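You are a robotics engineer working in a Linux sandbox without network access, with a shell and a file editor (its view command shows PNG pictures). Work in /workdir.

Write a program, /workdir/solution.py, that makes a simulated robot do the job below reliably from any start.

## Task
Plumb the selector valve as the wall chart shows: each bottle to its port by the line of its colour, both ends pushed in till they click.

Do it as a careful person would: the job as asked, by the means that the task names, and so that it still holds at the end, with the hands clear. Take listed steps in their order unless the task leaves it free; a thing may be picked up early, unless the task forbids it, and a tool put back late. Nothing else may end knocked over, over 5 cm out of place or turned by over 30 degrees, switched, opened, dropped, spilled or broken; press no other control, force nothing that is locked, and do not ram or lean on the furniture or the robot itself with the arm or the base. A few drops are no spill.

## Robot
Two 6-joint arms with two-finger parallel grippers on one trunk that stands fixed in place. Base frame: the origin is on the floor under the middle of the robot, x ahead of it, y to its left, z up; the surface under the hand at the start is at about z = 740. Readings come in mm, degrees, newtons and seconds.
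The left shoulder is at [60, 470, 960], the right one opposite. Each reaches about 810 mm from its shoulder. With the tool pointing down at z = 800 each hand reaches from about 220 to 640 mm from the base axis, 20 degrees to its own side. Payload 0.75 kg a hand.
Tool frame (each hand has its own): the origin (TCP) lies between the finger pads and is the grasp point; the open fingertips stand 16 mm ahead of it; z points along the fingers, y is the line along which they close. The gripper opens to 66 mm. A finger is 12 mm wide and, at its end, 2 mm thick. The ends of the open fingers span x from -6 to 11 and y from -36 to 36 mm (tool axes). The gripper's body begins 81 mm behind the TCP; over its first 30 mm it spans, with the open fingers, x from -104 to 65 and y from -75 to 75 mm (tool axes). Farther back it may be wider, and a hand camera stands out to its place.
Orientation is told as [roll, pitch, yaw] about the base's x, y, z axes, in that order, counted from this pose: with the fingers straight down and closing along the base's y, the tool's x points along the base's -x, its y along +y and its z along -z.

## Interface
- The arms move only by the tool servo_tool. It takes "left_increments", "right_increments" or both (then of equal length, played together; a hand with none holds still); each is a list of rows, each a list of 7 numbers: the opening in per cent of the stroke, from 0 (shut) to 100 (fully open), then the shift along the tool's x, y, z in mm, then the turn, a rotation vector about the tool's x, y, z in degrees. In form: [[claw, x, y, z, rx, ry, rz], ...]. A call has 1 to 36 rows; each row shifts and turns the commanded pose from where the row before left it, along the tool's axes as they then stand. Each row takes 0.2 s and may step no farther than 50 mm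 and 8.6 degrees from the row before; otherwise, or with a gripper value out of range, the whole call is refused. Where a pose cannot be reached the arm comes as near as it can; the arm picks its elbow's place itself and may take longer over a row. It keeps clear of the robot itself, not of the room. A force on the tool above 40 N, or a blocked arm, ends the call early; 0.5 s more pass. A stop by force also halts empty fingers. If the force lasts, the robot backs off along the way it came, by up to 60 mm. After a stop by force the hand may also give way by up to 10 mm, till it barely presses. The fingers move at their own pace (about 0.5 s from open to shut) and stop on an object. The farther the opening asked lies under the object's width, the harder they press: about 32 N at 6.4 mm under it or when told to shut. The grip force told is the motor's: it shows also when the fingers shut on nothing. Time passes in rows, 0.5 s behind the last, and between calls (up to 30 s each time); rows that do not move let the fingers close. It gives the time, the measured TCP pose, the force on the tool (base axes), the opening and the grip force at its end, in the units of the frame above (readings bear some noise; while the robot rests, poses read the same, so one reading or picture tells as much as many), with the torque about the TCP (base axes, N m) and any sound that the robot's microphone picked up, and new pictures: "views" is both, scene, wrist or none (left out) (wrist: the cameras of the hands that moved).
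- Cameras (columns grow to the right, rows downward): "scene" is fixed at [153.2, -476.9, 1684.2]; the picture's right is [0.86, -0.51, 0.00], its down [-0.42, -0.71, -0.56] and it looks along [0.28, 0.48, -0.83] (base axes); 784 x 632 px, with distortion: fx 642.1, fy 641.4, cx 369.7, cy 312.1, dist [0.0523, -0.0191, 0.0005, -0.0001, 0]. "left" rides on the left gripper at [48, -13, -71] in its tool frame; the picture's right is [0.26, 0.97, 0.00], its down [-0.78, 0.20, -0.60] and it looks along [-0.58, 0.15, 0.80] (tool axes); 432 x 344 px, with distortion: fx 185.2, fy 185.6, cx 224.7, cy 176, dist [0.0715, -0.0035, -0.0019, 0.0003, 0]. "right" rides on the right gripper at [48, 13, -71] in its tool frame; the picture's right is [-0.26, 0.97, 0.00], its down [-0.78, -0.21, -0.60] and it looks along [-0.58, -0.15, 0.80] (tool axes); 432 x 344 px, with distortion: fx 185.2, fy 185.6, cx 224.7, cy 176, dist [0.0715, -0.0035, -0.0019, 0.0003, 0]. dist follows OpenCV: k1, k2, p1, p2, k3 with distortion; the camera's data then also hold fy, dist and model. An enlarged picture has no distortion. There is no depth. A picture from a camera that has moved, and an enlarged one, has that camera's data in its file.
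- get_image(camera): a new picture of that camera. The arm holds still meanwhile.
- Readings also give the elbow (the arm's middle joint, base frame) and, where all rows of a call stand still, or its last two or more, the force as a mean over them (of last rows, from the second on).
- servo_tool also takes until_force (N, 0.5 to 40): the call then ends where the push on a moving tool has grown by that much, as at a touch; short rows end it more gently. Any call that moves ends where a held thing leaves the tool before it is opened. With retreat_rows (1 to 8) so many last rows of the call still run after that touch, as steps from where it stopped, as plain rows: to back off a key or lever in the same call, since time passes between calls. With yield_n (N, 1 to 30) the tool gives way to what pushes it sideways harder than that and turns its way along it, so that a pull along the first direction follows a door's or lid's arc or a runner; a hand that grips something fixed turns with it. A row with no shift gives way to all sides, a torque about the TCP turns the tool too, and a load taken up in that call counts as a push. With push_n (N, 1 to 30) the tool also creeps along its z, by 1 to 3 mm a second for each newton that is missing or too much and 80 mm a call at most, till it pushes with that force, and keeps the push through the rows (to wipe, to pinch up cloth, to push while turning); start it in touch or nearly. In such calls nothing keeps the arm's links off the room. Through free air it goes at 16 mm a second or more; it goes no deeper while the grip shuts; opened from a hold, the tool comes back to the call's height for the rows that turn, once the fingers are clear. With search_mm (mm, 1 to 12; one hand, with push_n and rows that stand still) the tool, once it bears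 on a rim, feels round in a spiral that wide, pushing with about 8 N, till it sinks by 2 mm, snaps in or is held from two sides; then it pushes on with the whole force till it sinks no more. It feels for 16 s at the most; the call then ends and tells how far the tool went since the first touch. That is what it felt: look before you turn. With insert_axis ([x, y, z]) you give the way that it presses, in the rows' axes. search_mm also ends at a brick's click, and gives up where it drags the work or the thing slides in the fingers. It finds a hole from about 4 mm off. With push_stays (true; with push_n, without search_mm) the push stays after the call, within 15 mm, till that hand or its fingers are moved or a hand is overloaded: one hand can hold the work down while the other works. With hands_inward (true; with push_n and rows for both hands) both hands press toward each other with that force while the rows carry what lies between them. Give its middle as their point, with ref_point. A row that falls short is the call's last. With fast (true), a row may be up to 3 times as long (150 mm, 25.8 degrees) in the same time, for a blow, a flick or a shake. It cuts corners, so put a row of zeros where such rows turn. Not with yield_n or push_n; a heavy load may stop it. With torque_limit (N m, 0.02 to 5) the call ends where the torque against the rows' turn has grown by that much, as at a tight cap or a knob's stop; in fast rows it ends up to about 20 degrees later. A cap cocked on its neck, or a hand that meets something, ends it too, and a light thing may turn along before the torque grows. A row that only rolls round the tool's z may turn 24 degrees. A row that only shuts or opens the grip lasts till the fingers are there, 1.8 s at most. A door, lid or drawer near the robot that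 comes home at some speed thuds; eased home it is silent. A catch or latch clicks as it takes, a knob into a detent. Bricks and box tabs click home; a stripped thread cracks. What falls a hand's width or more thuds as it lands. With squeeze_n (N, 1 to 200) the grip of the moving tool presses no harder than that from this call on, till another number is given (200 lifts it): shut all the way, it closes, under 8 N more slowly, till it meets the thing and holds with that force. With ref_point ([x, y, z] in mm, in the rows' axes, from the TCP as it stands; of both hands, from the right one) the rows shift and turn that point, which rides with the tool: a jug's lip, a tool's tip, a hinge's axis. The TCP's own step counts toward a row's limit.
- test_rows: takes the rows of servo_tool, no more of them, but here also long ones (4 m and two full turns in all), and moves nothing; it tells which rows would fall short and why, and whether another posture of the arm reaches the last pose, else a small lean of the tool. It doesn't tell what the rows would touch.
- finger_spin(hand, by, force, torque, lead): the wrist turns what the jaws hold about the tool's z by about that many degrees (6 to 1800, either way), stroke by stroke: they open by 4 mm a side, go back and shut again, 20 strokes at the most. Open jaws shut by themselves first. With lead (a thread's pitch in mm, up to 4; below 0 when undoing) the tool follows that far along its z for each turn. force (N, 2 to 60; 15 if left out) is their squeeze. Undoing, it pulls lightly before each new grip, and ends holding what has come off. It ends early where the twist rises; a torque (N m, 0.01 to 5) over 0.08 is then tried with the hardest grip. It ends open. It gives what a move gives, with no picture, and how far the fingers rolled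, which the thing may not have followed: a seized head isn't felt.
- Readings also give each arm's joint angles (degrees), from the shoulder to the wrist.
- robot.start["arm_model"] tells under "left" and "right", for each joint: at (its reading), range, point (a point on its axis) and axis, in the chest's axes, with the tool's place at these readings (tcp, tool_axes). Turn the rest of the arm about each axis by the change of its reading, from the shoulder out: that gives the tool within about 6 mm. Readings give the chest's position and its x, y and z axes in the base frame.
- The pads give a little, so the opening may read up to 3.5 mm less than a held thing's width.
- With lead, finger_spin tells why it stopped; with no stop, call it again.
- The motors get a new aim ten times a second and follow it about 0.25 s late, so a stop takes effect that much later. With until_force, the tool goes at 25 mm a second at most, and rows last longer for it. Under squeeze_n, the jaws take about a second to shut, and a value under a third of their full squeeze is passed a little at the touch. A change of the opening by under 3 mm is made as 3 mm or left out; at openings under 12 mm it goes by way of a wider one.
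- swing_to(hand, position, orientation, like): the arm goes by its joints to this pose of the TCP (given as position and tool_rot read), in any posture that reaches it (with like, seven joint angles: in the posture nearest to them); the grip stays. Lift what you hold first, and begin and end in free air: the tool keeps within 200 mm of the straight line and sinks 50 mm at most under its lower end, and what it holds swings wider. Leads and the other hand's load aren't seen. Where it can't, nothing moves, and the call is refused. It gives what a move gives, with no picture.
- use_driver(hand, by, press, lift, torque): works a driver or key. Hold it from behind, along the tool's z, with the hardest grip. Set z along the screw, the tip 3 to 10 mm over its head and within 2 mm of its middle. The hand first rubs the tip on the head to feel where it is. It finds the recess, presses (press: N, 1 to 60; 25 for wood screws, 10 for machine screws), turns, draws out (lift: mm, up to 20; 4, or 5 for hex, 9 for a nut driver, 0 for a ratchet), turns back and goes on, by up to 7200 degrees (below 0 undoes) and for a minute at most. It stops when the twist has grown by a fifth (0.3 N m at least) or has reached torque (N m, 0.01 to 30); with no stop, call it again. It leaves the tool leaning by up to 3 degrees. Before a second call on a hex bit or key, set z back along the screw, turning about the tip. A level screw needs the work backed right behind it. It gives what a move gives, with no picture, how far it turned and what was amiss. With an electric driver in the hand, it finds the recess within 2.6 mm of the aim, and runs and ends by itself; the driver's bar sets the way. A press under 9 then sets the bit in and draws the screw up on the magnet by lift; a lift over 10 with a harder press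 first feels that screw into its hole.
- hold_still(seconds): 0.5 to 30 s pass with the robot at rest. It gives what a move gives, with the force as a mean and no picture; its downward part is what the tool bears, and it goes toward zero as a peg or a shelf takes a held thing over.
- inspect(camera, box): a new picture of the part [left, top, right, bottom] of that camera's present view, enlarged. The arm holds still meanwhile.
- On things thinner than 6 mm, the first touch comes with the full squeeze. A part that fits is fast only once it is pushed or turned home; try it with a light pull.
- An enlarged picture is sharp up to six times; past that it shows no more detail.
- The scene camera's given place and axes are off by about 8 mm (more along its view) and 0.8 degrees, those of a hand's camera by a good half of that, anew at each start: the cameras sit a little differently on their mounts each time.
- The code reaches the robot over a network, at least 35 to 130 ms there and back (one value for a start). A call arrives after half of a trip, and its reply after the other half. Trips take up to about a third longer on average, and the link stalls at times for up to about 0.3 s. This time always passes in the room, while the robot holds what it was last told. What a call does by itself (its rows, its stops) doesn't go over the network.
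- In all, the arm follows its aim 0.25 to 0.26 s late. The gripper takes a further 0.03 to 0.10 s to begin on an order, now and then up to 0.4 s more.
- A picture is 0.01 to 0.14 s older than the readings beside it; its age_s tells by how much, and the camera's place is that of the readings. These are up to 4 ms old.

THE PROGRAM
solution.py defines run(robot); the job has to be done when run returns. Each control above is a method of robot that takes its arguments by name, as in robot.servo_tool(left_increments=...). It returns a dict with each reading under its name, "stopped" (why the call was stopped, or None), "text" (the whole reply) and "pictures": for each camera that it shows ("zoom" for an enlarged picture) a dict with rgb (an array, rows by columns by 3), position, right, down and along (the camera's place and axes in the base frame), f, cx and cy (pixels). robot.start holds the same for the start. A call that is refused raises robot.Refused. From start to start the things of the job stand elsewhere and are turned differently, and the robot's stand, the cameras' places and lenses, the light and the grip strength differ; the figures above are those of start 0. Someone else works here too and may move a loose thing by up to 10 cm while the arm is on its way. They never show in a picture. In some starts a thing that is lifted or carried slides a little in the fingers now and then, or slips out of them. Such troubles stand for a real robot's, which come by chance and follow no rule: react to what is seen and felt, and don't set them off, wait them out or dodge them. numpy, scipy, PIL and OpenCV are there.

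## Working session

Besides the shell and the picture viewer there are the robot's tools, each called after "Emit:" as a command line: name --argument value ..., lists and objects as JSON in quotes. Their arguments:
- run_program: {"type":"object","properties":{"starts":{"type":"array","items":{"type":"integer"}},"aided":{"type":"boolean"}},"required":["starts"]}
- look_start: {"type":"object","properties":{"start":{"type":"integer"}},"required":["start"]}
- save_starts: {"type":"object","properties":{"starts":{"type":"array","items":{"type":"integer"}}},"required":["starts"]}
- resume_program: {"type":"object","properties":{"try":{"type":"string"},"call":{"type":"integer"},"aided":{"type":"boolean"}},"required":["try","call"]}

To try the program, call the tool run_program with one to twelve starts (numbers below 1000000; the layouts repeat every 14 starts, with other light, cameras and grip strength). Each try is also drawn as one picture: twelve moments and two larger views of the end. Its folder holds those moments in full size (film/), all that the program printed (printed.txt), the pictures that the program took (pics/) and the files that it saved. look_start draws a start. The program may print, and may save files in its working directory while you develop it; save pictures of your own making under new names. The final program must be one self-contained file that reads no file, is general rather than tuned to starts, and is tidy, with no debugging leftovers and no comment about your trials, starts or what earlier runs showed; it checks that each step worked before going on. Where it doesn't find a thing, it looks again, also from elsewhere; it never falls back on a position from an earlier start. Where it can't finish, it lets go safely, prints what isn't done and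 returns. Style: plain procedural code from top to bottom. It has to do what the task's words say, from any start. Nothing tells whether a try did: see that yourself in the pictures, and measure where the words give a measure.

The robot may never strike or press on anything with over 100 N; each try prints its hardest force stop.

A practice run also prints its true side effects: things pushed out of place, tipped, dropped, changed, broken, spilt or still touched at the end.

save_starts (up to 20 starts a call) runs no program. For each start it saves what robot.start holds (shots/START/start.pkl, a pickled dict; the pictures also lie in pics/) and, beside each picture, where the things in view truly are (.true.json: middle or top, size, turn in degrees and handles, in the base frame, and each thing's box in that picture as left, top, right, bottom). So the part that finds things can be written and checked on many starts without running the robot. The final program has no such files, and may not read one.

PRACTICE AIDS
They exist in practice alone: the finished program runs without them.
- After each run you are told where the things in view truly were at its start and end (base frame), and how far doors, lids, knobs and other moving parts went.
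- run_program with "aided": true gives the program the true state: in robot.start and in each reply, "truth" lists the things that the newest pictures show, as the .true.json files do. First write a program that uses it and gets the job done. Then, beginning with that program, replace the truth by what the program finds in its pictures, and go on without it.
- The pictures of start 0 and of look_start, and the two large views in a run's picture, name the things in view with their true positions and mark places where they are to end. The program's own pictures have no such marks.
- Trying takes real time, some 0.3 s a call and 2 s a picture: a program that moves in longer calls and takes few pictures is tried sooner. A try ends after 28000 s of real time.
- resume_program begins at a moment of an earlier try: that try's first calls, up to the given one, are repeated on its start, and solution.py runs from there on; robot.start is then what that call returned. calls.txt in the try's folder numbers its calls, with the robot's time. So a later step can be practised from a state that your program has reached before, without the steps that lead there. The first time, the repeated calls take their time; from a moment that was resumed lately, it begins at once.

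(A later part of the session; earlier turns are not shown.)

View /workdir/view/m.png

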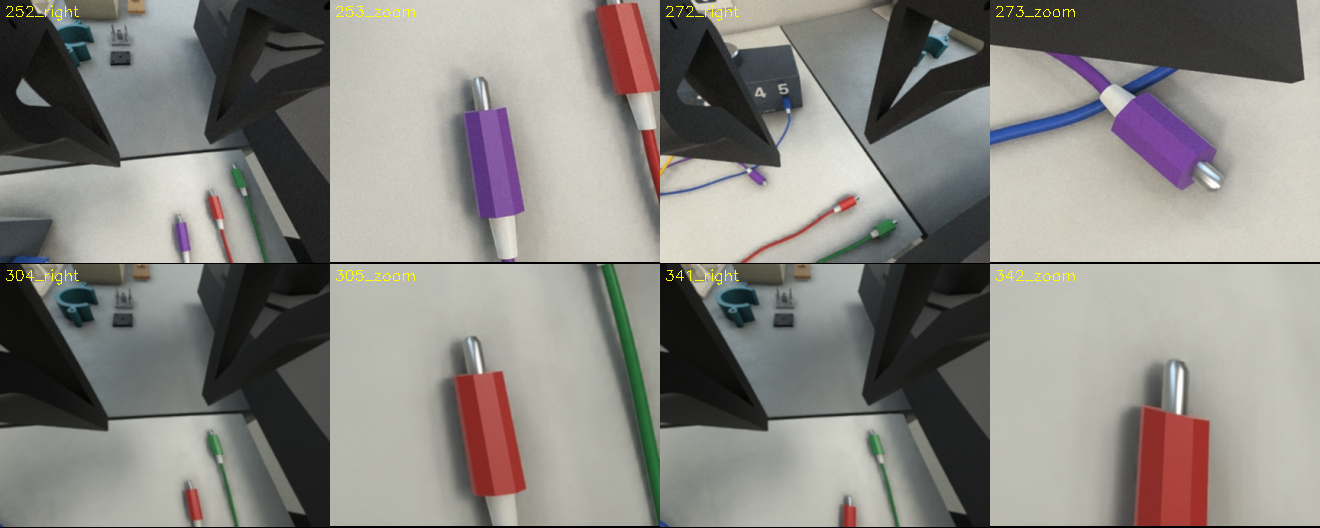

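```bash
cd /workdir && wc -l src/*.py && cat src/a_base.py src/b_see.py
```

```text
  180 src/a_base.py
  214 src/b_see.py
  196 src/c_face.py
   29 src/c_wall.py
  225 src/d_move.py
  129 src/e_survey.py
  133 src/f_find.py
  171 src/g_grip.py
  132 src/h_plug.py
  103 src/i_job.py
 1512 total
"""Plumb the selector valve as the wall chart shows.

Units are mm, degrees and newtons.  A pose is a pair (position, axes); the axes are the columns of a matrix.
"""
from itertools import permutations, product
from types import SimpleNamespace

import cv2
import numpy as np
from scipy.optimize import least_squares, linear_sum_assignment
from scipy.spatial.transform import Rotation

HANDS = ("left", "right")
SIDE = {"left": 1.0, "right": -1.0}
UP = np.array([0.0, 0.0, 1.0])
TOOL_DOWN = np.diag([-1.0, 1.0, -1.0])
TABLE = 740.0
STROKE = 66.0
TIP = np.array([9.0, 0.0, 15.5])        # tool frame: midway between the fingertip corners that face the camera
JOINTS = [0, 1, 3, 4, 5, 6]
PLAY = np.array([[-0.12, -1.8, -0.7, -0.18, -0.1, -0.15],      # how far friction and weight let each joint trail its command,
                 [0.2, -0.25, 0.05, 0.12, 0.28, 0.18]])        # turning down and turning up
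STIFFNESS = np.array([2.4, 2.8, 3.0, 1.7, 1.7, 0.5])            # N m for each degree that a joint trails
ERROR_SPREAD = np.array([1.0, 1.5, 1.5, 2.5, 2.5, 2.5, 0.7, 0.7, 0.7])      # joint readings, and the camera's turn

# Points on the outside of a gripper that is a little open, in its tool frame.
HULL = np.concatenate([np.linspace((a[0], side * a[1], a[2]), (b[0], side * b[1], b[2]), 5) for side in (-1, 1) for a, b in (
    ((-6, 16, 16), (-28, 36, -55)), ((11, 16, 16), (28, 36, -55)), ((-22, 0, -78), (-22, 75, -78)), ((22, 0, -78), (22, 75, -78)),
    ((-22, 75, -106), (22, 75, -106)), ((-48, 22, -96), (-85, 22, -96)), ((-106, 22, -124), (-106, 22, -143)),
    ((72, 0, -74), (72, 35, -74)), ((-35, 35, -140), (-35, 35, -200)))])
BULK = HULL[HULL[:, 2] < -30]           # the same without the ends of the fingers
STAND = (-500, -700, 0), (190, 700, 840)        # a box round the robot's stand, with a margin

HUES = {"red": 0.0, "yellow": 44.0, "green": 133.0, "blue": 222.0, "purple": 270.0}

# A plug's frame lies in the middle of its eight-sided body, with x along the pin.
PLUG_RADIUS = 6.5
PLUG_HALF = 13.0
PIN_END = 23.0
COLLAR_END = -23.0
HOME = -7.8                             # how far out from the face the end of a pin is that has clicked in
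PLUG_BOX = np.array(list(product((COLLAR_END - 6, PIN_END), (-7, 7), (-7, 7))))

# A face's frame lies in the middle of its row of sockets: x to the right, y up, z out towards the robot.
# Over each socket is a mark: a coloured label on the bottle station, a number on the valve.
FACE_OF = {"left": "station", "right": "valve"}
SOCKET_HEIGHT = 40.0
FACES = {"station": dict(width=270.0, pitch=50.0, mark_size=(46.0, 16.0),
                         boxes=[((-135, -40, -100), (135, 39, 0)), ((-125, 39, -75), (125, 135, -26))]),
         "valve": dict(width=240.0, pitch=43.1, mark_size=(17.6, 24.0),
                       boxes=[((-120, -40, -100), (120, 53, 0)), ((-25, 53, -75), (25, 76, -25))])}
FACE_UNKNOWN = np.array([100, 100, 100, 3, 3, 30.0])
FACE_MOVED = np.array([100, 100, 1.5, 0.3, 0.3, 30])
FACE_KNOWN = np.array([2, 2, 2, 0.3, 0.3, 0.3])
MARK_PLACE = {**{colour: (0.0, 24.0) for colour in HUES},
              1: (-0.1, 26.6), 2: (-0.1, 27.4), 3: (0.7, 27.9), 4: (0.8, 27.6), 5: (-0.2, 28.4)}
DIGITS = """
..###... .+####.. ..####.. ....##+. .######.
.####... .######. .######. ...####. .######.
.+.##... .#+..##. .##..##+ ..+####. .##.....
...##... .....##. .....##. ..##+##. .##+#+..
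...##... ....##+. ...###+. .##.+##. .######.
...##... ...###.. ...####. +#+.+##. .#+..##+
...##... ..##+... .....##+ ######## .....+#+
...##... .##+.... +##..+#+ ######## +#+..##+
.++####. +######. .######. ....+##. .######.
+######+ .######+ ..####+. .....#+. ..####..
"""
GLYPHS = np.array([[[".+#".index(c) / 2 for c in word] for word in row.split()]
                   for row in DIGITS.strip().splitlines()], np.float32).transpose(1, 0, 2)


class Trouble(Exception):
    """A step did not work."""


# ---------------------------------------------------------------- geometry

def turn(vector):
    return Rotation.from_rotvec(vector, degrees=True).as_matrix()


def turn_vector(matrix):
    return Rotation.from_matrix(matrix).as_rotvec(degrees=True)


def unit(vector):
    return vector / np.linalg.norm(vector)


def heading(vector):
    return np.degrees(np.arctan2(vector[1], vector[0]))


def swing(start, end):
    """The shortest turn that takes one direction into another."""
    axis = np.cross(unit(start), unit(end))
    return turn(axis / max(np.linalg.norm(axis), 1e-9) * np.degrees(np.arctan2(np.linalg.norm(axis), unit(start) @ unit(end))))


def tool_axes(yaw, tilt, lean=0.0):
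    """Fingers tilted forward along a heading, the hand leaning sideways about that heading."""
    return turn([0, 0, yaw]) @ turn([lean, 0, 0]) @ turn([0, -tilt, 0]) @ TOOL_DOWN


def chain(outer, inner):
    return outer[0] + outer[1] @ inner[0], outer[1] @ inner[1]


def inverse(pose):
    return -pose[1].T @ pose[0], pose[1].T


def placed(pose, points):
    return pose[0] + np.asarray(points, float) @ pose[1].T


# ---------------------------------------------------------------- arm model

def forward(arm, angles):
    """The tool's pose at these joint angles, its Jacobian and the joints' places."""
    shift, axes, lines = np.zeros(3), np.eye(3), []
    for point, axis, change in zip(arm.points, arm.axes, angles - arm.rest):
        lines.append((shift + axes @ point, axes @ axis))
        step = cv2.Rodrigues(axis * np.radians(change))[0]
        shift, axes = shift + axes @ (point - step @ point), axes @ step
    pose = chain((shift, axes), arm.rest_pose)
    points, directions = np.array(lines).transpose(1, 0, 2)
    return pose, np.hstack([np.radians(np.cross(directions, pose[0] - points)), directions]).T, points


def solve(arm, pose, seed):
    """Joint angles near the seed that give the pose, or None."""
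    angles = np.array(seed, float)
    for _ in range(40):
        at, jacobian, _ = forward(arm, angles)
        miss = np.r_[pose[0] - at[0], turn_vector(pose[1] @ at[1].T)]
        if np.abs(miss).max() < 0.005:
            return angles
        step = np.linalg.lstsq(jacobian, miss, rcond=1e-6)[0]
        angles += step * min(1.0, 15.0 / max(np.abs(step).max(), 1e-9))
    return None


def new_arm(start, hand):
    """An arm's model and state.  errors holds what its joint readings lack and how its camera is turned."""
    model = start["arm_model"][hand]
    chest = np.array(start["chest position"])
    arm = SimpleNamespace(
        hand=hand, points=np.array(model["point"])[JOINTS] + chest,
        axes=np.array([unit(np.array(model["axis"][j])) for j in JOINTS]),
        rest=np.array(model["at"])[JOINTS], limits=np.array(model["range"])[JOINTS],
        rest_pose=(np.array(model["tcp"]) + chest, Rotation.from_matrix(np.array(model["tool_axes"]).T).as_matrix()),
        errors=np.zeros(9), camera_shift=np.zeros(3), play=PLAY.copy(), claw=100.0, held=None, sightings=[], clutter=np.zeros((0, 3)))
    take_reading(arm, start)
    arm.aim = forward(arm, arm.angles)[0]
    arm.mount = chain(inverse(arm.aim), camera_pose(start["pictures"][hand]))
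    return arm


def take_reading(arm, reply):
    """Note an arm's readings.  The joint angles are worked out from the tool's pose, which is told more finely."""
    hand = arm.hand
    axes = Rotation.from_euler("xyz", reply[hand + "_tool_rot"], degrees=True).as_matrix() @ TOOL_DOWN
    rough = np.array(reply[hand + "_joint angles"])[JOINTS]
    fine = solve(arm, (np.array(reply[hand + "_position"]), axes), rough)
    arm.angles = rough if fine is None else fine
    arm.gap = reply[hand + "_finger_gap"]
    arm.force = np.array(reply[hand + "_contact_force"])


def tool_pose(arm):
    return forward(arm, arm.angles + arm.errors[:6])[0]


def eye_pose(arm, angles, errors):
    """The pose of a hand's camera.  Its turn is counted about the fingertips, whose place in its view is known."""
    twist = turn(errors[6:])
    mount = TIP + twist @ (arm.mount[0] + arm.camera_shift - TIP), twist @ arm.mount[1]
    return chain(forward(arm, angles + errors[:6])[0], mount)

# ---------------------------------------------------------------- pictures

def camera_pose(picture):
    axes = np.array([picture["right"], picture["down"], picture["along"]], float).T
    return np.array(picture["position"], float), Rotation.from_matrix(axes).as_matrix()


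def white_point(picture):
    """The colour cast of a camera, from the bright and nearly grey parts of a picture."""
    pixels = picture["rgb"].reshape(-1, 3).astype(np.float32)
    top = pixels.max(1)
    grey = (top - pixels.min(1) < 0.3 * top) & (top >= np.percentile(top, 60)) & (top < 250)
    if grey.sum() < 200:
        return np.ones(3, np.float32)
    return np.median(pixels[grey] / pixels[grey].mean(1, keepdims=True), axis=0)


def make_view(cell, camera, picture):
    """A colour-balanced picture with its lens and the best known pose of its camera."""
    view = SimpleNamespace(image=picture["rgb"].astype(np.float32) / cell.white[camera], pose=camera_pose(picture),
                           focal=np.array([picture["f"], picture.get("fy", picture["f"])]),
                           centre=np.array([picture["cx"], picture["cy"]]),
                           dist=np.array(picture.get("dist", np.zeros(5)), float))
    if camera in HANDS:
        arm = cell.arms[camera]
        angles = solve(arm, chain(view.pose, inverse(arm.mount)), arm.angles)
        view.angles = arm.angles if angles is None else angles
        view.tool = forward(arm, view.angles + arm.errors[:6])[0]
        view.pose = eye_pose(arm, view.angles, arm.errors)
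    return view


def project(view, points):
    local = (np.asarray(points, float) - view.pose[0]) @ view.pose[1]
    x, y = np.moveaxis(local[..., :2] / np.maximum(local[..., 2:], 1.0), -1, 0)
    k1, k2, p1, p2, k3 = view.dist
    r2 = np.minimum(x * x + y * y, 4.0)
    radial = 1 + r2 * (k1 + r2 * (k2 + r2 * k3))
    bent = np.stack([x * radial + 2 * p1 * x * y + p2 * (r2 + 2 * x * x),
                     y * radial + p1 * (r2 + 2 * y * y) + 2 * p2 * x * y], -1)
    return bent * view.focal + view.centre


def rays(view, pixels):
    plain = (np.asarray(pixels, float).reshape(-1, 1, 2) - view.centre) / view.focal
    flat = cv2.undistortPoints(plain, np.eye(3), view.dist).reshape(-1, 2)
    return np.c_[flat, np.ones(len(flat))] @ view.pose[1].T


def pixels_per_mm(view, point):
    return view.focal[0] / max((point - view.pose[0]) @ view.pose[1][:, 2], 20.0)


def flatten(view, frame, x_range, y_range, scale):
    """The picture as it lies on the x-y plane of a frame, and each new pixel's x and y there."""
    x, y = np.meshgrid(np.arange(*x_range, 1 / scale), np.arange(*y_range[::-1], -1 / scale))
    return sample(view.image, project(view, placed(frame, np.stack([x, y, 0 * x], -1)))), np.stack([x, y], -1)


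def colour_mask(image, colour, least=0.42, window=5, fade=0.5):
    """Pixels of one line colour; the mask's edge lies where the colour has faded to that share."""
    hue, saturation, value = cv2.split(cv2.cvtColor(cv2.GaussianBlur(image, (0, 0), 0.7), cv2.COLOR_RGB2HSV))
    near = np.abs((hue - HUES[colour] + 180) % 360 - 180) < (15 if colour == "blue" else 22)
    chroma = np.where(near, saturation * value, 0).astype(np.float32)
    sure = near & (saturation > least) & (chroma > 18)
    peak = cv2.dilate(np.where(sure, chroma, 0).astype(np.float32), np.ones((window, window)))
    return ((peak > 0) & (chroma > fade * peak)).astype(np.uint8)


def disc(radius):
    size = 2 * max(1, int(round(radius))) + 1
    return cv2.getStructuringElement(cv2.MORPH_ELLIPSE, (size, size))


def sample(image, pixels):
    """The image's values at a table of pixels; zero outside it."""
    return cv2.remap(image, pixels.astype(np.float32), None, cv2.INTER_LINEAR)


def peak_offset(score, row, column):
    """Where the top of a peak lies within its pixel, as (columns, rows)."""
    if not (0 < row < score.shape[0] - 1 and 0 < column < score.shape[1] - 1):
        return np.zeros(2)
    lines = score[row, column - 1:column + 2], score[row - 1:row + 2, column]
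    return np.array([0.5 * (a - c) / min(a - 2 * b + c, -1e-9) for a, b, c in lines])


# ---------------------------------------------------------------- fingertips

def fingertip_shift(view, gap):
    """How far the camera sits from where it is said to be, seen from the two fingertip corners; or None."""
    scale = 6.0
    plane = chain(view.tool, (TIP, np.eye(3)))
    x, y = np.meshgrid(np.arange(-7, 3, 1 / scale), np.arange(5, -5, -1 / scale))
    corners = []
    for side in (-1, 1):
        image, grid = flatten(view, plane, (-19, 15), (side * gap / 2 - 16, side * gap / 2 + 16), scale)
        darkness = 1 - np.clip(image.max(2) + np.ptp(image, axis=2), 0, 0.8 * np.percentile(image.max(2), 85)) / 255
        shape = cv2.GaussianBlur(((side * y > 0) & (x < -0.4 * np.maximum(side * y - 0.5, 0))).astype(np.float32), (0, 0), 1.2)
        score = cv2.matchTemplate(darkness.astype(np.float32), shape, cv2.TM_CCOEFF_NORMED)
        row, column = np.unravel_index(score.argmax(), score.shape)
        if score[row, column] < 0.8:
            return None
        corners.append(grid[row, column] - [x[0, 0], y[0, 0]] + peak_offset(score, row, column) * [1, -1] / scale)
    apart = corners[1] - corners[0]
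    if abs(apart[0]) > 2.0 or abs(apart[1] / gap - 1) > 0.15:
        return None
    camera = chain(inverse(view.tool), view.pose)[0]
    middle = TIP + np.r_[np.mean(corners, axis=0), 0]
    return TIP - camera - (middle - camera) * gap / apart[1]


# ---------------------------------------------------------------- plugs

def plug_model():
    """Points on a plug's edges as (place, direction, both normals) and on its skin as (place, normal, coloured)."""
    ahead = np.array([1.0, 0.0, 0.0])
    edges, skin = [], []
    for angle in range(0, 360, 45):
        flat, next_flat, last, corner = (turn([angle + more, 0, 0])[:, 2] for more in (0, 45, -22.5, 22.5))
        front, back, neck, tail = [[x * ahead + radius * side / np.cos(np.pi / 8) for side in (last, corner)] for x, radius in
                                   ((PLUG_HALF, PLUG_RADIUS), (-PLUG_HALF, PLUG_RADIUS), (-PLUG_HALF, 3.8), (COLLAR_END, 2.0))]
        cone = unit(flat - 0.18 * ahead)
        for (a, b), normals, count in ((front, (flat, ahead), 4), (back, (flat, -ahead), 4), (neck, (cone, cone), 3),
                                       (tail, (cone, cone), 2), ((front[1], back[1]), (flat, next_flat), 8)):
            edges += [[a + (b - a) * share, unit(b - a), *normals] for share in (np.arange(count) + 0.5) / count]
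        skin += [[x * ahead + radius * flat, flat, np.full(3, coloured)] for x, radius, coloured in
                 ((11, 6.5, 1), (4, 6.5, 1), (-4, 6.5, 1), (-11, 6.5, 1), (-16, 3.3, 0), (-20, 2.5, 0), (-27, 2, 1))]
    return np.array(edges).transpose(1, 0, 2), np.array(skin).transpose(1, 0, 2)


PLUG_EDGES, PLUG_SKIN = plug_model()


def tint(image, colour):
    """How surely each pixel shows a line's colour, from 0 to 1."""
    hue, saturation, value = cv2.split(cv2.cvtColor(cv2.GaussianBlur(image, (0, 0), 0.7), cv2.COLOR_RGB2HSV))
    off = np.abs((hue - HUES[colour] + 180) % 360 - 180)
    return np.clip((25 - off) / 10, 0, 1) * np.clip((saturation * value / (value + 10) - 0.12) / 0.2, 0, 1)


def fit_plug(view, colour, guess, spread, seed=0):
    """Fit a plug's edges and colours to a view by narrowing down a cloud of poses.

    spread tells how far the guess may be off: along the line of sight, then along and about the plug's axes.
    Gives the pose and how well it fits, from 0 to 2.
    """
    random = np.random.default_rng(seed)
    (edges, directions, normals, next_normals), (skin, skin_normals, coloured) = PLUG_EDGES, PLUG_SKIN
    brightness, colouring = np.sqrt(view.image + 4), tint(view.image, colour)
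    sight = np.r_[unit((guess[0] - view.pose[0]) @ guess[1]), 0, 0, 0] * spread[0]
    mean, cloud = np.zeros(6), np.diag(np.square(spread[1:])) + np.outer(sight, sight)
    weights = np.linalg.inv(cloud)
    for count, blur in zip([900] + [300] * 13, np.geomspace(1.0, 0.1, 14)):
        blur = max(blur * pixels_per_mm(view, guess[0]), 0.8)
        smooth = cv2.GaussianBlur(brightness, (0, 0), blur)
        pose = chain(guess, (mean[:3], turn(mean[3:])))
        eye = (view.pose[0] - pose[0]) @ pose[1]
        seen = np.maximum(((eye - edges) * normals).sum(1), ((eye - edges) * next_normals).sum(1)) > 0.05 * np.linalg.norm(eye)
        lit = ((eye - skin) * skin_normals).sum(1) > 0.3 * np.hypot(*eye[1:])
        if not lit.any():
            return guess, 0.0
        run = project(view, placed(pose, edges[seen] + 0.1 * directions[seen])) - project(view, placed(pose, edges[seen]))
        run = (run / (np.linalg.norm(run, axis=1, keepdims=True) + 1e-9)).astype(np.float32)
        trials = np.r_[[mean], random.multivariate_normal(mean, cloud, count)]
        points = trials[:, None, :3] + np.r_[edges[seen], skin[lit]] @ turn(trials[:, 3:]).transpose(0, 2, 1)
        on_edges, on_skin = np.split(project(view, placed(guess, points)), [seen.sum()], axis=1)
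        x, y = (sample(cv2.Sobel(smooth, cv2.CV_32F, dx, 1 - dx), on_edges) * blur / 8 for dx in (1, 0))
        across, along = (np.linalg.norm(slope, axis=-1) for slope in (x * run[:, 1:] - y * run[:, :1], x * run[:, :1] + y * run[:, 1:]))
        sharp = np.maximum(across - along, 0)
        shade = sample(cv2.GaussianBlur(colouring, (0, 0), blur), on_skin)
        quality = (sharp / (sharp + 0.15)).mean(1) + 1 - np.abs(shade - coloured[lit, 0]).mean(1)
        best = trials[np.argsort(0.005 * (trials @ weights * trials).sum(1) - quality)[:25]]
        step = best.mean(0) - mean
        mean, cloud = mean + step, 0.25 * cloud + 0.75 * (np.cov(best.T) + 0.5 * np.outer(step, step))
    return chain(guess, (mean[:3], turn(mean[3:]))), quality[0]


def best_fit(view, colour, guesses, spread):
    """The best of several fits, fitted once more from where it ended."""
    fits = [fit_plug(view, colour, guess, spread, seed) for seed, guess in enumerate(guesses)]
    fits.append(fit_plug(view, colour, max(fits, key=lambda fit: fit[1])[0], 0.4 * np.array(spread)))
    return max(fits, key=lambda fit: fit[1])


def plug_guesses(view, colour, level):
    """Poses at which a plug of this colour seems to lie with its middle at that height, the likeliest first."""
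    colouring = tint(view.image, colour)
    mask = cv2.morphologyEx((colouring > 0.6).astype(np.uint8), cv2.MORPH_CLOSE, np.ones((2, 2)))
    if not len(rows):
        return []
    depth = (level - view.pose[0][2]) / np.minimum(rays(view, np.c_[columns, rows])[:, 2], -1e-3)
    thickness = np.zeros(mask.shape, np.float32)
    thickness[rows, columns] = cv2.distanceTransform(mask, cv2.DIST_L2, 5)[rows, columns] * depth / view.focal[0]
    pattern = np.array([[x, y, 0.0, weight / len(xs) / len(ys)] for xs, ys, weight in (
        (range(-10, 11, 2), (-4, 0, 4), 2.0), (range(-10, 11, 4), (-12, 12), -1.0), ((-27, -30, -33), range(-3, 4), 1.5),
        ((-19, -21), (-1, 0, 1), -0.5), ((26, 29, 32), (-2, 0, 2), -0.5)) for x in xs for y in ys])
    turns = turn([[0, 0, yaw] for yaw in range(0, 360, 10)])
    guesses = []
    for row, column in np.argwhere((thickness > 4.0) & (thickness < 14) & (thickness == cv2.dilate(thickness, disc(4)))):
        ray = rays(view, [column, row])[0]
        if unit(ray)[2] > -0.25:
            continue
        spot = view.pose[0] + ray * (level - view.pose[0][2]) / ray[2]
        poses = [(spot + shift * axes[:, 0], axes) for axes in turns for shift in (-8, -4, 0, 4, 8)]
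        likeness = sample(colouring, project(view, [placed(pose, pattern[:, :3]) for pose in poses])) @ pattern[:, 3]
        guesses.append((likeness.max(), poses[likeness.argmax()]))
    apart = []
    for likeness, pose in sorted(guesses, key=lambda guess: -guess[0]):
        if likeness > 1.0 and all(np.linalg.norm(pose[0] - other[0]) > 18 for other in apart):
            apart.append(pose)
    return apart
```

```bash
cd /workdir && cat src/c_face.py src/c_wall.py src/d_move.py
```

```text
# ---------------------------------------------------------------- the faces of the station and the valve

def face_axes(yaw):
    """The axes of an upright face whose sockets lead in along this heading."""
    return turn([0, 0, yaw]) @ np.array([[0.0, 0, -1], [-1, 0, 0], [0, 1, 0]])


def socket_place(kind, index):
    return np.array([(index - 2) * FACES[kind]["pitch"], 0.0, 0.0])


def mark_place(kind, index, name):
    return socket_place(kind, index) + [*MARK_PLACE[name], 0.0]


def digit_scores(mask):
    """How much an upright blob looks like each of the digits 1 to 5."""
    left, top, width, height = cv2.boundingRect(mask)
    patch = cv2.getRectSubPix(mask.astype(np.float32), (max(int(0.8 * height), 2), height),
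                              (left + (width - 1) / 2, top + (height - 1) / 2))
    small = cv2.resize(patch, (8, 10), interpolation=cv2.INTER_AREA)
    return np.array([cv2.matchTemplate(small, glyph, cv2.TM_CCOEFF_NORMED)[0, 0] for glyph in GLYPHS])


def print_mask(image, size):
    """Light print of about this size in pixels on a dark ground; the edge lies at half its contrast."""
    grey = cv2.GaussianBlur(image.min(2), (0, 0), 0.6)
    window = np.ones((int(size) | 1,) * 2)
    ground = cv2.morphologyEx(grey, cv2.MORPH_OPEN, window)
    peak = cv2.dilate(grey - ground, window)
    return ((peak > 0.6 * ground + 12) & (grey - ground > 0.5 * peak)).astype(np.uint8)


def mark_blobs(image, kind, size):
    """Blobs that may be marks, as (name, middle, filled mask, box)."""
    if kind == "station":
        masks = {colour: cv2.morphologyEx(colour_mask(image, colour, 0.25, int(size / 2) | 3, 0.4), cv2.MORPH_CLOSE, disc(size / 3))
                 for colour in HUES}
    else:
        masks = {None: print_mask(image, size)}
    for name, mask in masks.items():
        count, labels, stats, _ = cv2.connectedComponentsWithStats(mask)
        for label in range(1, count):
            left, top, width, height, area = stats[label]
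            if area < 10 or max(width, height) < 0.6 * size:
                continue
            blob = np.pad((labels[top:top + height, left:left + width] == label).astype(np.uint8), height)
            if name:
                cv2.fillConvexPoly(blob, cv2.convexHull(cv2.findNonZero(blob)), 1)
            middle = cv2.findNonZero(blob)[:, 0].mean(0) + [left - height, top - height]
            yield name, middle, blob, (width, height)


def find_marks(image, grid, kind, scale, slack):
    """The whole marks in a flattened face, as (name, place)."""
    wide, high = FACES[kind]["mark_size"]
    marks = []
    for name, middle, blob, size in mark_blobs(image, kind, 10 * scale):
        width, height = np.array(size) / scale
        if name:
            whole = abs(width - wide) < 2 + slack * wide and abs(blob.sum() / scale ** 2 / wide / high - 1) < 0.12 + 2 * slack
        else:
            scores = digit_scores(blob)
            name = int(scores.argmax()) + 1
            whole = abs(height - high) < 1.5 + 1.5 * slack * high and abs(width - wide) < 3 + slack * high and scores.max() > 0.8 - 2 * slack
        if whole:
            marks.append((name, grid[0, 0] + middle * [1, -1] / scale))
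    return marks


def find_sockets(image, grid, kind, scale, close=False):
    """Round holes in a flattened face, as (likeness, place), the best first.

    From close by, the valve's glossy face mirrors the hand, so that only the thin light ring round a port stands out.
    """
    reach = int(5.5 * scale)
    radius = np.hypot(*np.mgrid[-reach:reach + 1, -reach:reach + 1]) / scale
    grey = cv2.GaussianBlur(image.mean(2), (0, 0), 0.25 * scale)
    radii, shades = (3.0, 3.8), (-1.0, -0.4) if kind == "station" else (-0.6, 1.0)
    if close and kind == "valve":
        grey, radii, shades = cv2.morphologyEx(grey, cv2.MORPH_TOPHAT, disc(scale)), (3.3, 4.0), (0.0, 4.0)
    shape = cv2.GaussianBlur(np.select([radius < limit for limit in radii], shades, 0).astype(np.float32), (0, 0), (0.2 if close else 0.45) * scale)
    score = cv2.matchTemplate(grey, shape, cv2.TM_CCOEFF_NORMED) * (cv2.matchTemplate(grey, shape, cv2.TM_CCOEFF) > 3 * scale ** 2)
    tops = np.argwhere((score > (0.8 if kind == "station" else 0.6)) & (score == cv2.dilate(score, disc(3 * scale))))
    found = [(score[row, column], grid[row + reach, column + reach] + peak_offset(score, row, column) * [1, -1] / scale)
             for row, column in tops]
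    return sorted(found, key=lambda socket: -socket[0])


def match_face(kind, names, marks, sockets, slack):
    """The largest set of (model place, seen place) that agree on one shift, turn and scale of a flattened face."""
    named = [(complex(*mark_place(kind, names.index(name), name)[:2]), complex(*at)) for name, at in marks if name in names]
    pairs = np.array(named + [(complex(*socket_place(kind, index)[:2]), complex(*at)) for index in range(5) for at in sockets])
    best, most = [], 0
    for (model, seen), (other_model, other_seen) in product(named, pairs):
        if abs(other_model - model) < 20:
            continue
        factor = (other_seen - seen) / (other_model - model)
        if abs(factor - 1) > 0.05 + slack:
            continue
        off = np.abs(seen + factor * (pairs[:, 0] - model) - pairs[:, 1]) / (1.5 + slack * (10 + 0.1 * np.abs(pairs[:, 0] - model)))
        chosen = {pairs[i, 0]: i for i in np.argsort(-off) if off[i] < 1}
        if len(chosen) - off[list(chosen.values())].mean() > most:
            best, most = pairs[list(chosen.values())], len(chosen) - off[list(chosen.values())].mean()
    return [np.array([[place.real, place.imag, 0.0] for place in pair]) for pair in best]


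def fit_face(view, kind, names, guess, spread):
    """The pose of a face as this view shows it, with the points that tell it and their pixels; or None.

    names are its marks from left to right.  spread tells how far the guess may be off, along and about the
    base's axes; the more of the pose is open, the more points it takes.
    """
    scale, face = 3.0, guess
    half = FACES[kind]["width"] / 2
    upright = face_axes(heading(-guess[1][:, 2]))
    near, any_height = spread[0] < 10, spread[2] > 10
    for slack in (0.03, 0.0) if near else (0.2, 0.06, 0.0):
        margin = 10 + 200 * slack
        image, grid = flatten(view, face, (-half - margin, half + margin), (-margin, 40 + margin), scale)
        sockets = [at for _, at in find_sockets(image, grid, kind, scale)[:10]]
        pairs = match_face(kind, names, find_marks(image, grid, kind, scale, slack), sockets, slack)
        if len(pairs) < (3 if near else 4):
            return None
        models, places = np.array(pairs).transpose(1, 0, 2)
        seen = project(view, placed(face, places))
        noise = max(0.15 * pixels_per_mm(view, face[0]), 0.2)

        def moved(change):
            return guess[0] + change[:3], turn(change[3:]) @ upright

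        def residuals(change):
            return np.r_[(project(view, placed(moved(change), models)) - seen).ravel() / noise, change / spread]

        fit = least_squares(residuals, least_squares(residuals, np.zeros(6)).x, loss="soft_l1")
        face = moved(fit.x)
    good = np.abs(fit.fun[:-6]).reshape(-1, 2).max(1) < 3
    if good.sum() < (3 if near else 4) or not near and np.ptp(models[good, 0]) < 80:
        return None
    if any_height and (good.sum() < 5 or (models[good, 1] == 0).sum() < 2):
        return None
    return face, models[good], seen[good]


def calibrate(arm, face):
    """Find the arm's errors and the face's pose that explain all its sightings of that face."""
    yaw = heading(-face[1][:, 2])
    scales = [pixels_per_mm(view, face[0]) for view, _, _ in arm.sightings]

    def moved(change):
        return face[0] + change[9:12], face_axes(yaw + change[12])

    def residuals(change):
        errors = arm.errors + change[:9]
        parts = [errors / ERROR_SPREAD]
        for (view, models, seen), scale in zip(arm.sightings, scales):
            view.pose = eye_pose(arm, view.angles, errors)
            off = (project(view, placed(moved(change), models)) - seen) / scale
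            parts += [off.mean(0) / 0.6, (off - off.mean(0)).ravel() / 0.25]
        return np.concatenate(parts)

    fit = least_squares(residuals, np.zeros(13), loss="soft_l1", f_scale=2.0)
    arm.errors = arm.errors + fit.x[:9]
    return moved(fit.x), np.sqrt(np.mean(fit.fun ** 2))


def face_guesses(view, kind, names):
    """Rows of evenly spaced marks at the right height, as (names from left to right, pose), the best first."""
    blobs = [(name, middle) for name, middle, blob, size in mark_blobs(view.image, kind, 7) if max(size) < 110]
    if len(blobs) < 3:
        return []
    pixels = np.array([middle for _, middle in blobs])
    directions = rays(view, pixels)
    pitch = FACES[kind]["pitch"]
    rise = MARK_PLACE["red" if kind == "station" else 3][1]
    drop = view.pose[0][2] - TABLE - SOCKET_HEIGHT - rise
    spots = directions / np.maximum(-directions[:, 2:], 1e-3)
    guesses = []
    for a, b in permutations(np.nonzero(directions[:, 2] < -0.15)[0], 2):
        along = spots[b] - spots[a]
        for first, last in ((0, 4), (0, 3), (1, 4), (0, 2), (2, 4))[:5 if names else 1]:
            depth = (last - first) * pitch / np.linalg.norm(along)
            if abs(depth - drop) > 20 + 0.25 * drop or abs(heading(along) + 90) > 60:
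                continue
            row = view.pose[0] + depth * spots[a] + np.outer(np.arange(5) - first, unit(along) * pitch)
            apart = np.linalg.norm(project(view, row)[:, None] - pixels, axis=2) / pixels_per_mm(view, row[2])
            hits = apart.min(1) < 13
            seen = [blobs[i][0] for i in apart.argmin(1)] if kind == "station" else [1, 2, 3, 4, 5]
            if names:
                hits &= [found == name for found, name in zip(seen, names)]
            if hits.sum() >= 3 if names else hits.all() and len(set(seen)) == 5:
                guesses.append((hits.sum() - abs(depth - drop) / 50, names or seen,
                                (row[2] - rise * UP, face_axes(heading(along) + 90))))
    return [guess[1:] for guess in sorted(guesses, key=lambda guess: -guess[0])]


# ---------------------------------------------------------------- the wall chart

def chart_badges(view):
    """The number badge at the right end of each coloured line of the chart, as colour: (digit scores, place)."""
    wall = np.array([750.0, 0.0, 0.0]), face_axes(0.0)
    image, grid = flatten(view, wall, (-750, 750), (TABLE + 60, 1500), 1.0)
    badges = {}
    for colour in HUES:
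        mask = cv2.morphologyEx(colour_mask(image, colour, 0.2, 5, 0.4), cv2.MORPH_CLOSE, np.ones((3, 9)))
        count, labels, stats, _ = cv2.connectedComponentsWithStats(mask)
        for label in np.nonzero(stats[1:, 2] > 150)[0] + 1:
            left, _, width, _, _ = stats[label]
            right, reach = left + width, int(0.13 * width)
            row = int(np.nonzero(labels[:, right - 10:right] == label)[0].mean())
            patch = image[max(row - reach, 0):row + reach, right - reach:right + 2 * reach]
            for _, middle, blob, (_, height) in mark_blobs(patch, "valve", 0.04 * width):
                if abs(middle[1] - reach) < 0.3 * height and 0.06 < height / width < 0.13:
                    scores = digit_scores(blob)
                    if colour not in badges or scores.max() > badges[colour][0].max():
                        badges[colour] = scores, placed(wall, [*grid[row, right - 1], 0.0])
    return badges


def chart_ports(badges):
    """The port of each colour, if the badges show five different numbers beyond doubt."""
    ports = {colour: int(scores.argmax()) + 1 for colour, (scores, _) in badges.items()
             if scores.max() > max(0.7, np.sort(scores)[-2] + 0.08)}
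    return ports if len(set(ports.values())) == len(HUES) else None

# ---------------------------------------------------------------- moving

def steps_needed(start, end, step):
    return int(np.ceil(max(np.linalg.norm(end[0] - start[0]) / step,
                           np.linalg.norm(turn_vector(end[1] @ start[1].T)) / min(5.5, step / 2), 1)))


def between(start, end, count):
    """Evenly spaced poses that lead straight from one pose to another."""
    rotation = turn_vector(end[1] @ start[1].T)
    return [(start[0] + (end[0] - start[0]) * share, turn(rotation * share) @ start[1])
            for share in np.arange(1, count + 1) / count]


def call(cell, control, **arguments):
    """Use one of the robot's moving controls, and note what it reads and hears."""
    try:
        reply = getattr(cell.robot, control)(**arguments)
    except cell.robot.Refused as refusal:
        raise Trouble(f"a move was refused: {refusal}")
    for arm in cell.arms.values():
        take_reading(arm, reply)
    cell.heard += str(reply.get("heard") or "")
    if reply.get("heard"): note("   HEARD", reply["heard"])
    return reply


def drive(cell, commands, **options):
    """Send commanded poses for one or both hands as rows; gives why they were not all reached, or None."""
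    for first in range(0, max(map(len, commands.values())), 36):
        rows = {}
        for hand, poses in commands.items():
            arm = cell.arms[hand]
            rows[hand + "_increments"] = []
            for pose in poses[first:first + 36]:
                shift, axes = chain(inverse(arm.aim), pose)
                rows[hand + "_increments"].append([float(value) for value in (arm.claw, *shift, *turn_vector(axes))])
                arm.aim = pose[0], Rotation.from_matrix(pose[1]).as_matrix()
        reply = call(cell, "servo_tool", **rows, **options)
        if reply["stopped"] or "out of reach" in reply["text"]:
            note("   SHORT", brief(reply["text"]))
            for arm in (cell.arms[hand] for hand in commands):
                arm.aim = forward(arm, arm.angles + play_at(arm, arm.angles).mean(0))[0]
            return reply["stopped"] or "out of reach"
    return None


def lag_of(arm):
    """How far each joint trails its command."""
    commanded = solve(arm, arm.aim, arm.angles)
    return np.zeros(6) if commanded is None else commanded - arm.angles


def play_at(arm, angles):
    """How far the joints trail when turning down and up; the shoulder trails the more the farther it is lowered."""
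    return arm.play - np.outer([0.022, 0.0], [0, angles[1], 0, 0, 0, 0])


def commands_for(arm, poses):
    """Commands that lead the tool through these poses although each joint trails, and the joints' last steps."""
    angles, commands = arm.angles, []
    lag = np.clip(lag_of(arm), *(play_at(arm, angles) + [[-0.6], [0.6]]))
    for pose in poses:
        wanted = solve(arm, pose, angles + arm.errors[:6])
        if wanted is None:
            raise Trouble(f"the {arm.hand} hand cannot reach {np.round(pose[0])}")
        change, angles = wanted - arm.errors[:6] - angles, wanted - arm.errors[:6]
        down, up = play_at(arm, angles)
        needed = np.where(change > 0, np.maximum(lag, up), np.minimum(lag, down))
        lag = lag + np.clip(np.abs(change) * len(poses) / [0.08, 0.12, 0.12, 0.25, 0.25, 0.4], 0, 1) ** 2 * (needed - lag)
        commands.append(forward(arm, angles + lag)[0])
    return commands, change


def move(cell, goals, step=25.0):
    """Move one or both hands straight to their goals, and learn from it how far the joints trail."""
    arms = [cell.arms[hand] for hand in goals]
    count = max(steps_needed(tool_pose(arm), goals[arm.hand], step) for arm in arms)
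    plans = {arm.hand: commands_for(arm, between(tool_pose(arm), goals[arm.hand], count)) for arm in arms}
    hindrance = drive(cell, {hand: commands + 2 * commands[-1:] for hand, (commands, _) in plans.items()})
    if hindrance:
        raise Trouble(f"a move ended early: {hindrance}")
    for arm in arms:
        change, surplus = plans[arm.hand][1], lag_of(arm) - play_at(arm, arm.angles)
        learnt = arm.play + 0.25 * surplus * [change < -0.15, change > 0.15]
        arm.play = np.clip(learnt, PLAY - 0.6, PLAY + 0.6)


def swing_to(cell, hand, pose):
    """Go to a pose by the joints, after which the arm's command is known exactly."""
    arm = cell.arms[hand]
    angles = usual_angles(arm, pose)
    angles = angles + play_at(arm, angles).mean(0)
    aim = forward(arm, angles)[0]
    orientation = Rotation.from_matrix(aim[1] @ TOOL_DOWN).as_euler("xyz", degrees=True)
    call(cell, "swing_to", hand=hand, position=aim[0].tolist(), orientation=orientation.tolist(), like=np.insert(angles, 2, 0.0).tolist())
    arm.aim = aim


def miss(pose, goal):
    """How far a pose is from a goal, in mm and in degrees."""
    return np.linalg.norm(goal[0] - pose[0]), np.linalg.norm(turn_vector(goal[1] @ pose[1].T))


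def settle(cell, hand, goal, within, step=15.0):
    """Bring a hand to a pose, correcting by its readings."""
    for _ in range(6):
        distance, angle = miss(tool_pose(cell.arms[hand]), goal)
        if distance < within and angle < 0.5 + 0.5 * within:
            return
        move(cell, {hand: goal}, step)


def pressing(arm, pose, force):
    """The command for a pose close by, with each joint wound up by its share of a force on the work."""
    wanted = solve(arm, pose, arm.angles + arm.errors[:6])
    if wanted is None:
        raise Trouble(f"the {arm.hand} hand cannot reach {np.round(pose[0])}")
    wind_up = np.degrees(force @ forward(arm, wanted)[1][:3]) / 1000 / STIFFNESS
    wanted = wanted - arm.errors[:6]
    down, up = play_at(arm, wanted)
    way = np.clip((wanted - arm.angles) / [0.04, 0.04, 0.06, 0.1, 0.1, 0.2], -1, 1)
    return forward(arm, wanted + (up + down) / 2 + way * (up - down) / 2 + wind_up)[0]


def press(cell, hand, pose, force):
    arm = cell.arms[hand]
    command = pressing(arm, pose, force)
    return drive(cell, {hand: between(arm.aim, command, max(2, steps_needed(arm.aim, command, 15))) + [command]})


def set_claw(cell, hand, claw):
    arm = cell.arms[hand]
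    arm.claw = claw
    drive(cell, {hand: [arm.aim] * 4})


def box_distance(points, low, high):
    """How far the nearest of these points is from a box; below zero inside it."""
    beyond = np.maximum(np.subtract(low, points), np.subtract(points, high))
    return (np.linalg.norm(np.maximum(beyond, 0), axis=1) + np.minimum(beyond.max(1), 0)).min()


def clearance(cell, points):
    """How far the nearest of these points is from the station and the valve."""
    return min((box_distance(placed(inverse(face), points), *box) for hand, face in cell.faces.items()
                for box in FACES[FACE_OF[hand]]["boxes"]), default=np.inf)


def room(cell, pose):
    """How far a gripper is from the station, the valve and the robot's own stand."""
    return min(clearance(cell, placed(pose, HULL)), box_distance(placed(pose, BULK), *STAND))


def usual_angles(arm, pose):
    """What the joints read at a pose in the arm's usual posture, or None."""
    angles = solve(arm, pose, [45, 35, 80, 0, 60, 45 + SIDE[arm.hand] * heading(-pose[1][:, 0])])
    return None if angles is None else angles - arm.errors[:6]


def freedom(arm, pose):
    """How many degrees the joints keep from their limits and from awkward postures; below zero out of reach."""
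    angles = usual_angles(arm, pose)
    if angles is None:
        return -90.0
    return min((angles - arm.limits[:, 0]).min(), (arm.limits[:, 1] - angles).min(), angles[2] - 15, 2 * (angles[4] - 10), angles[5] + 55)


def ease(cell, hand, pose):
    """The lesser of a pose's room in mm and its joints' freedom in degrees."""
    return min(room(cell, pose), freedom(cell.arms[hand], pose))


def route(cell, hand, goal, detour):
    """The stops of a hand's way to a goal with this detour, or None where that way is not clear."""
    start = tool_pose(cell.arms[hand])
    needed = min(20.0, room(cell, start) - 3, room(cell, goal) - 3)
    stops = [(start[0] + detour, start[1]), (goal[0] + detour, goal[1]), goal] if any(detour) else [goal]
    poses = [pose for a, b in zip([start] + stops, stops) for pose in between(a, b, steps_needed(a, b, 20))]
    return stops if all(room(cell, pose) > needed and freedom(cell.arms[hand], pose) > 0 for pose in poses) else None


def travel(cell, goals, step=25.0):
    """Move one or both hands to their goals, round whatever is in the way."""
    for detour in ((0, 0, 0), (0, 0, 40), (-30, 0, 15), (30, 0, 30), (-60, 0, 30), (0, 0, 90), (-100, 0, 50)):
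        routes = [route(cell, hand, goal, detour) for hand, goal in goals.items()]
        if all(routes):
            if any(detour): note("   detour", detour)
            for stops in zip(*routes):
                move(cell, dict(zip(goals, stops)), step)
            return
    raise Trouble(f"there is no clear way for the {' and '.join(goals)} hand")


# ---------------------------------------------------------------- looking

def snap(cell, camera):
    return make_view(cell, camera, cell.robot.get_image(camera=camera)["pictures"][camera])


def zoom(cell, camera, points, margin=8.0):
    """An enlarged view of these points, with so many mm round them."""
    whole = SimpleNamespace(**vars(cell.lenses[camera]))
    if camera in HANDS:
        arm = cell.arms[camera]
        whole.pose = eye_pose(arm, arm.angles, arm.errors)
    pixels = project(whole, points)
    size = np.array(whole.image.shape[1::-1], float)
    pad = margin * pixels_per_mm(whole, np.mean(points, axis=0))
    low, high = np.clip(pixels.min(0) - pad, 0, size), np.clip(pixels.max(0) + pad, 0, size)
    half = size / 2 * np.clip(((high - low) / size).max(), 1 / 6, 1)
    middle = np.clip((low + high) / 2, half, size - half)
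    box = [int(round(value)) for value in (*(middle - half), *(middle + half))]
    return make_view(cell, camera, cell.robot.inspect(camera=camera, box=box)["pictures"]["zoom"])


def new_cell(robot):
    """All that is known of the robot and its work."""
    pictures = robot.start["pictures"]
    cell = SimpleNamespace(robot=robot, arms={hand: new_arm(robot.start, hand) for hand in HANDS},
                           white={camera: white_point(picture) for camera, picture in pictures.items()},
                           faces={}, names={"right": [1, 2, 3, 4, 5]}, ports={}, seated=set(), tried=set(), heard="")
    cell.lenses = {camera: make_view(cell, camera, picture) for camera, picture in pictures.items()}
    return cell
```

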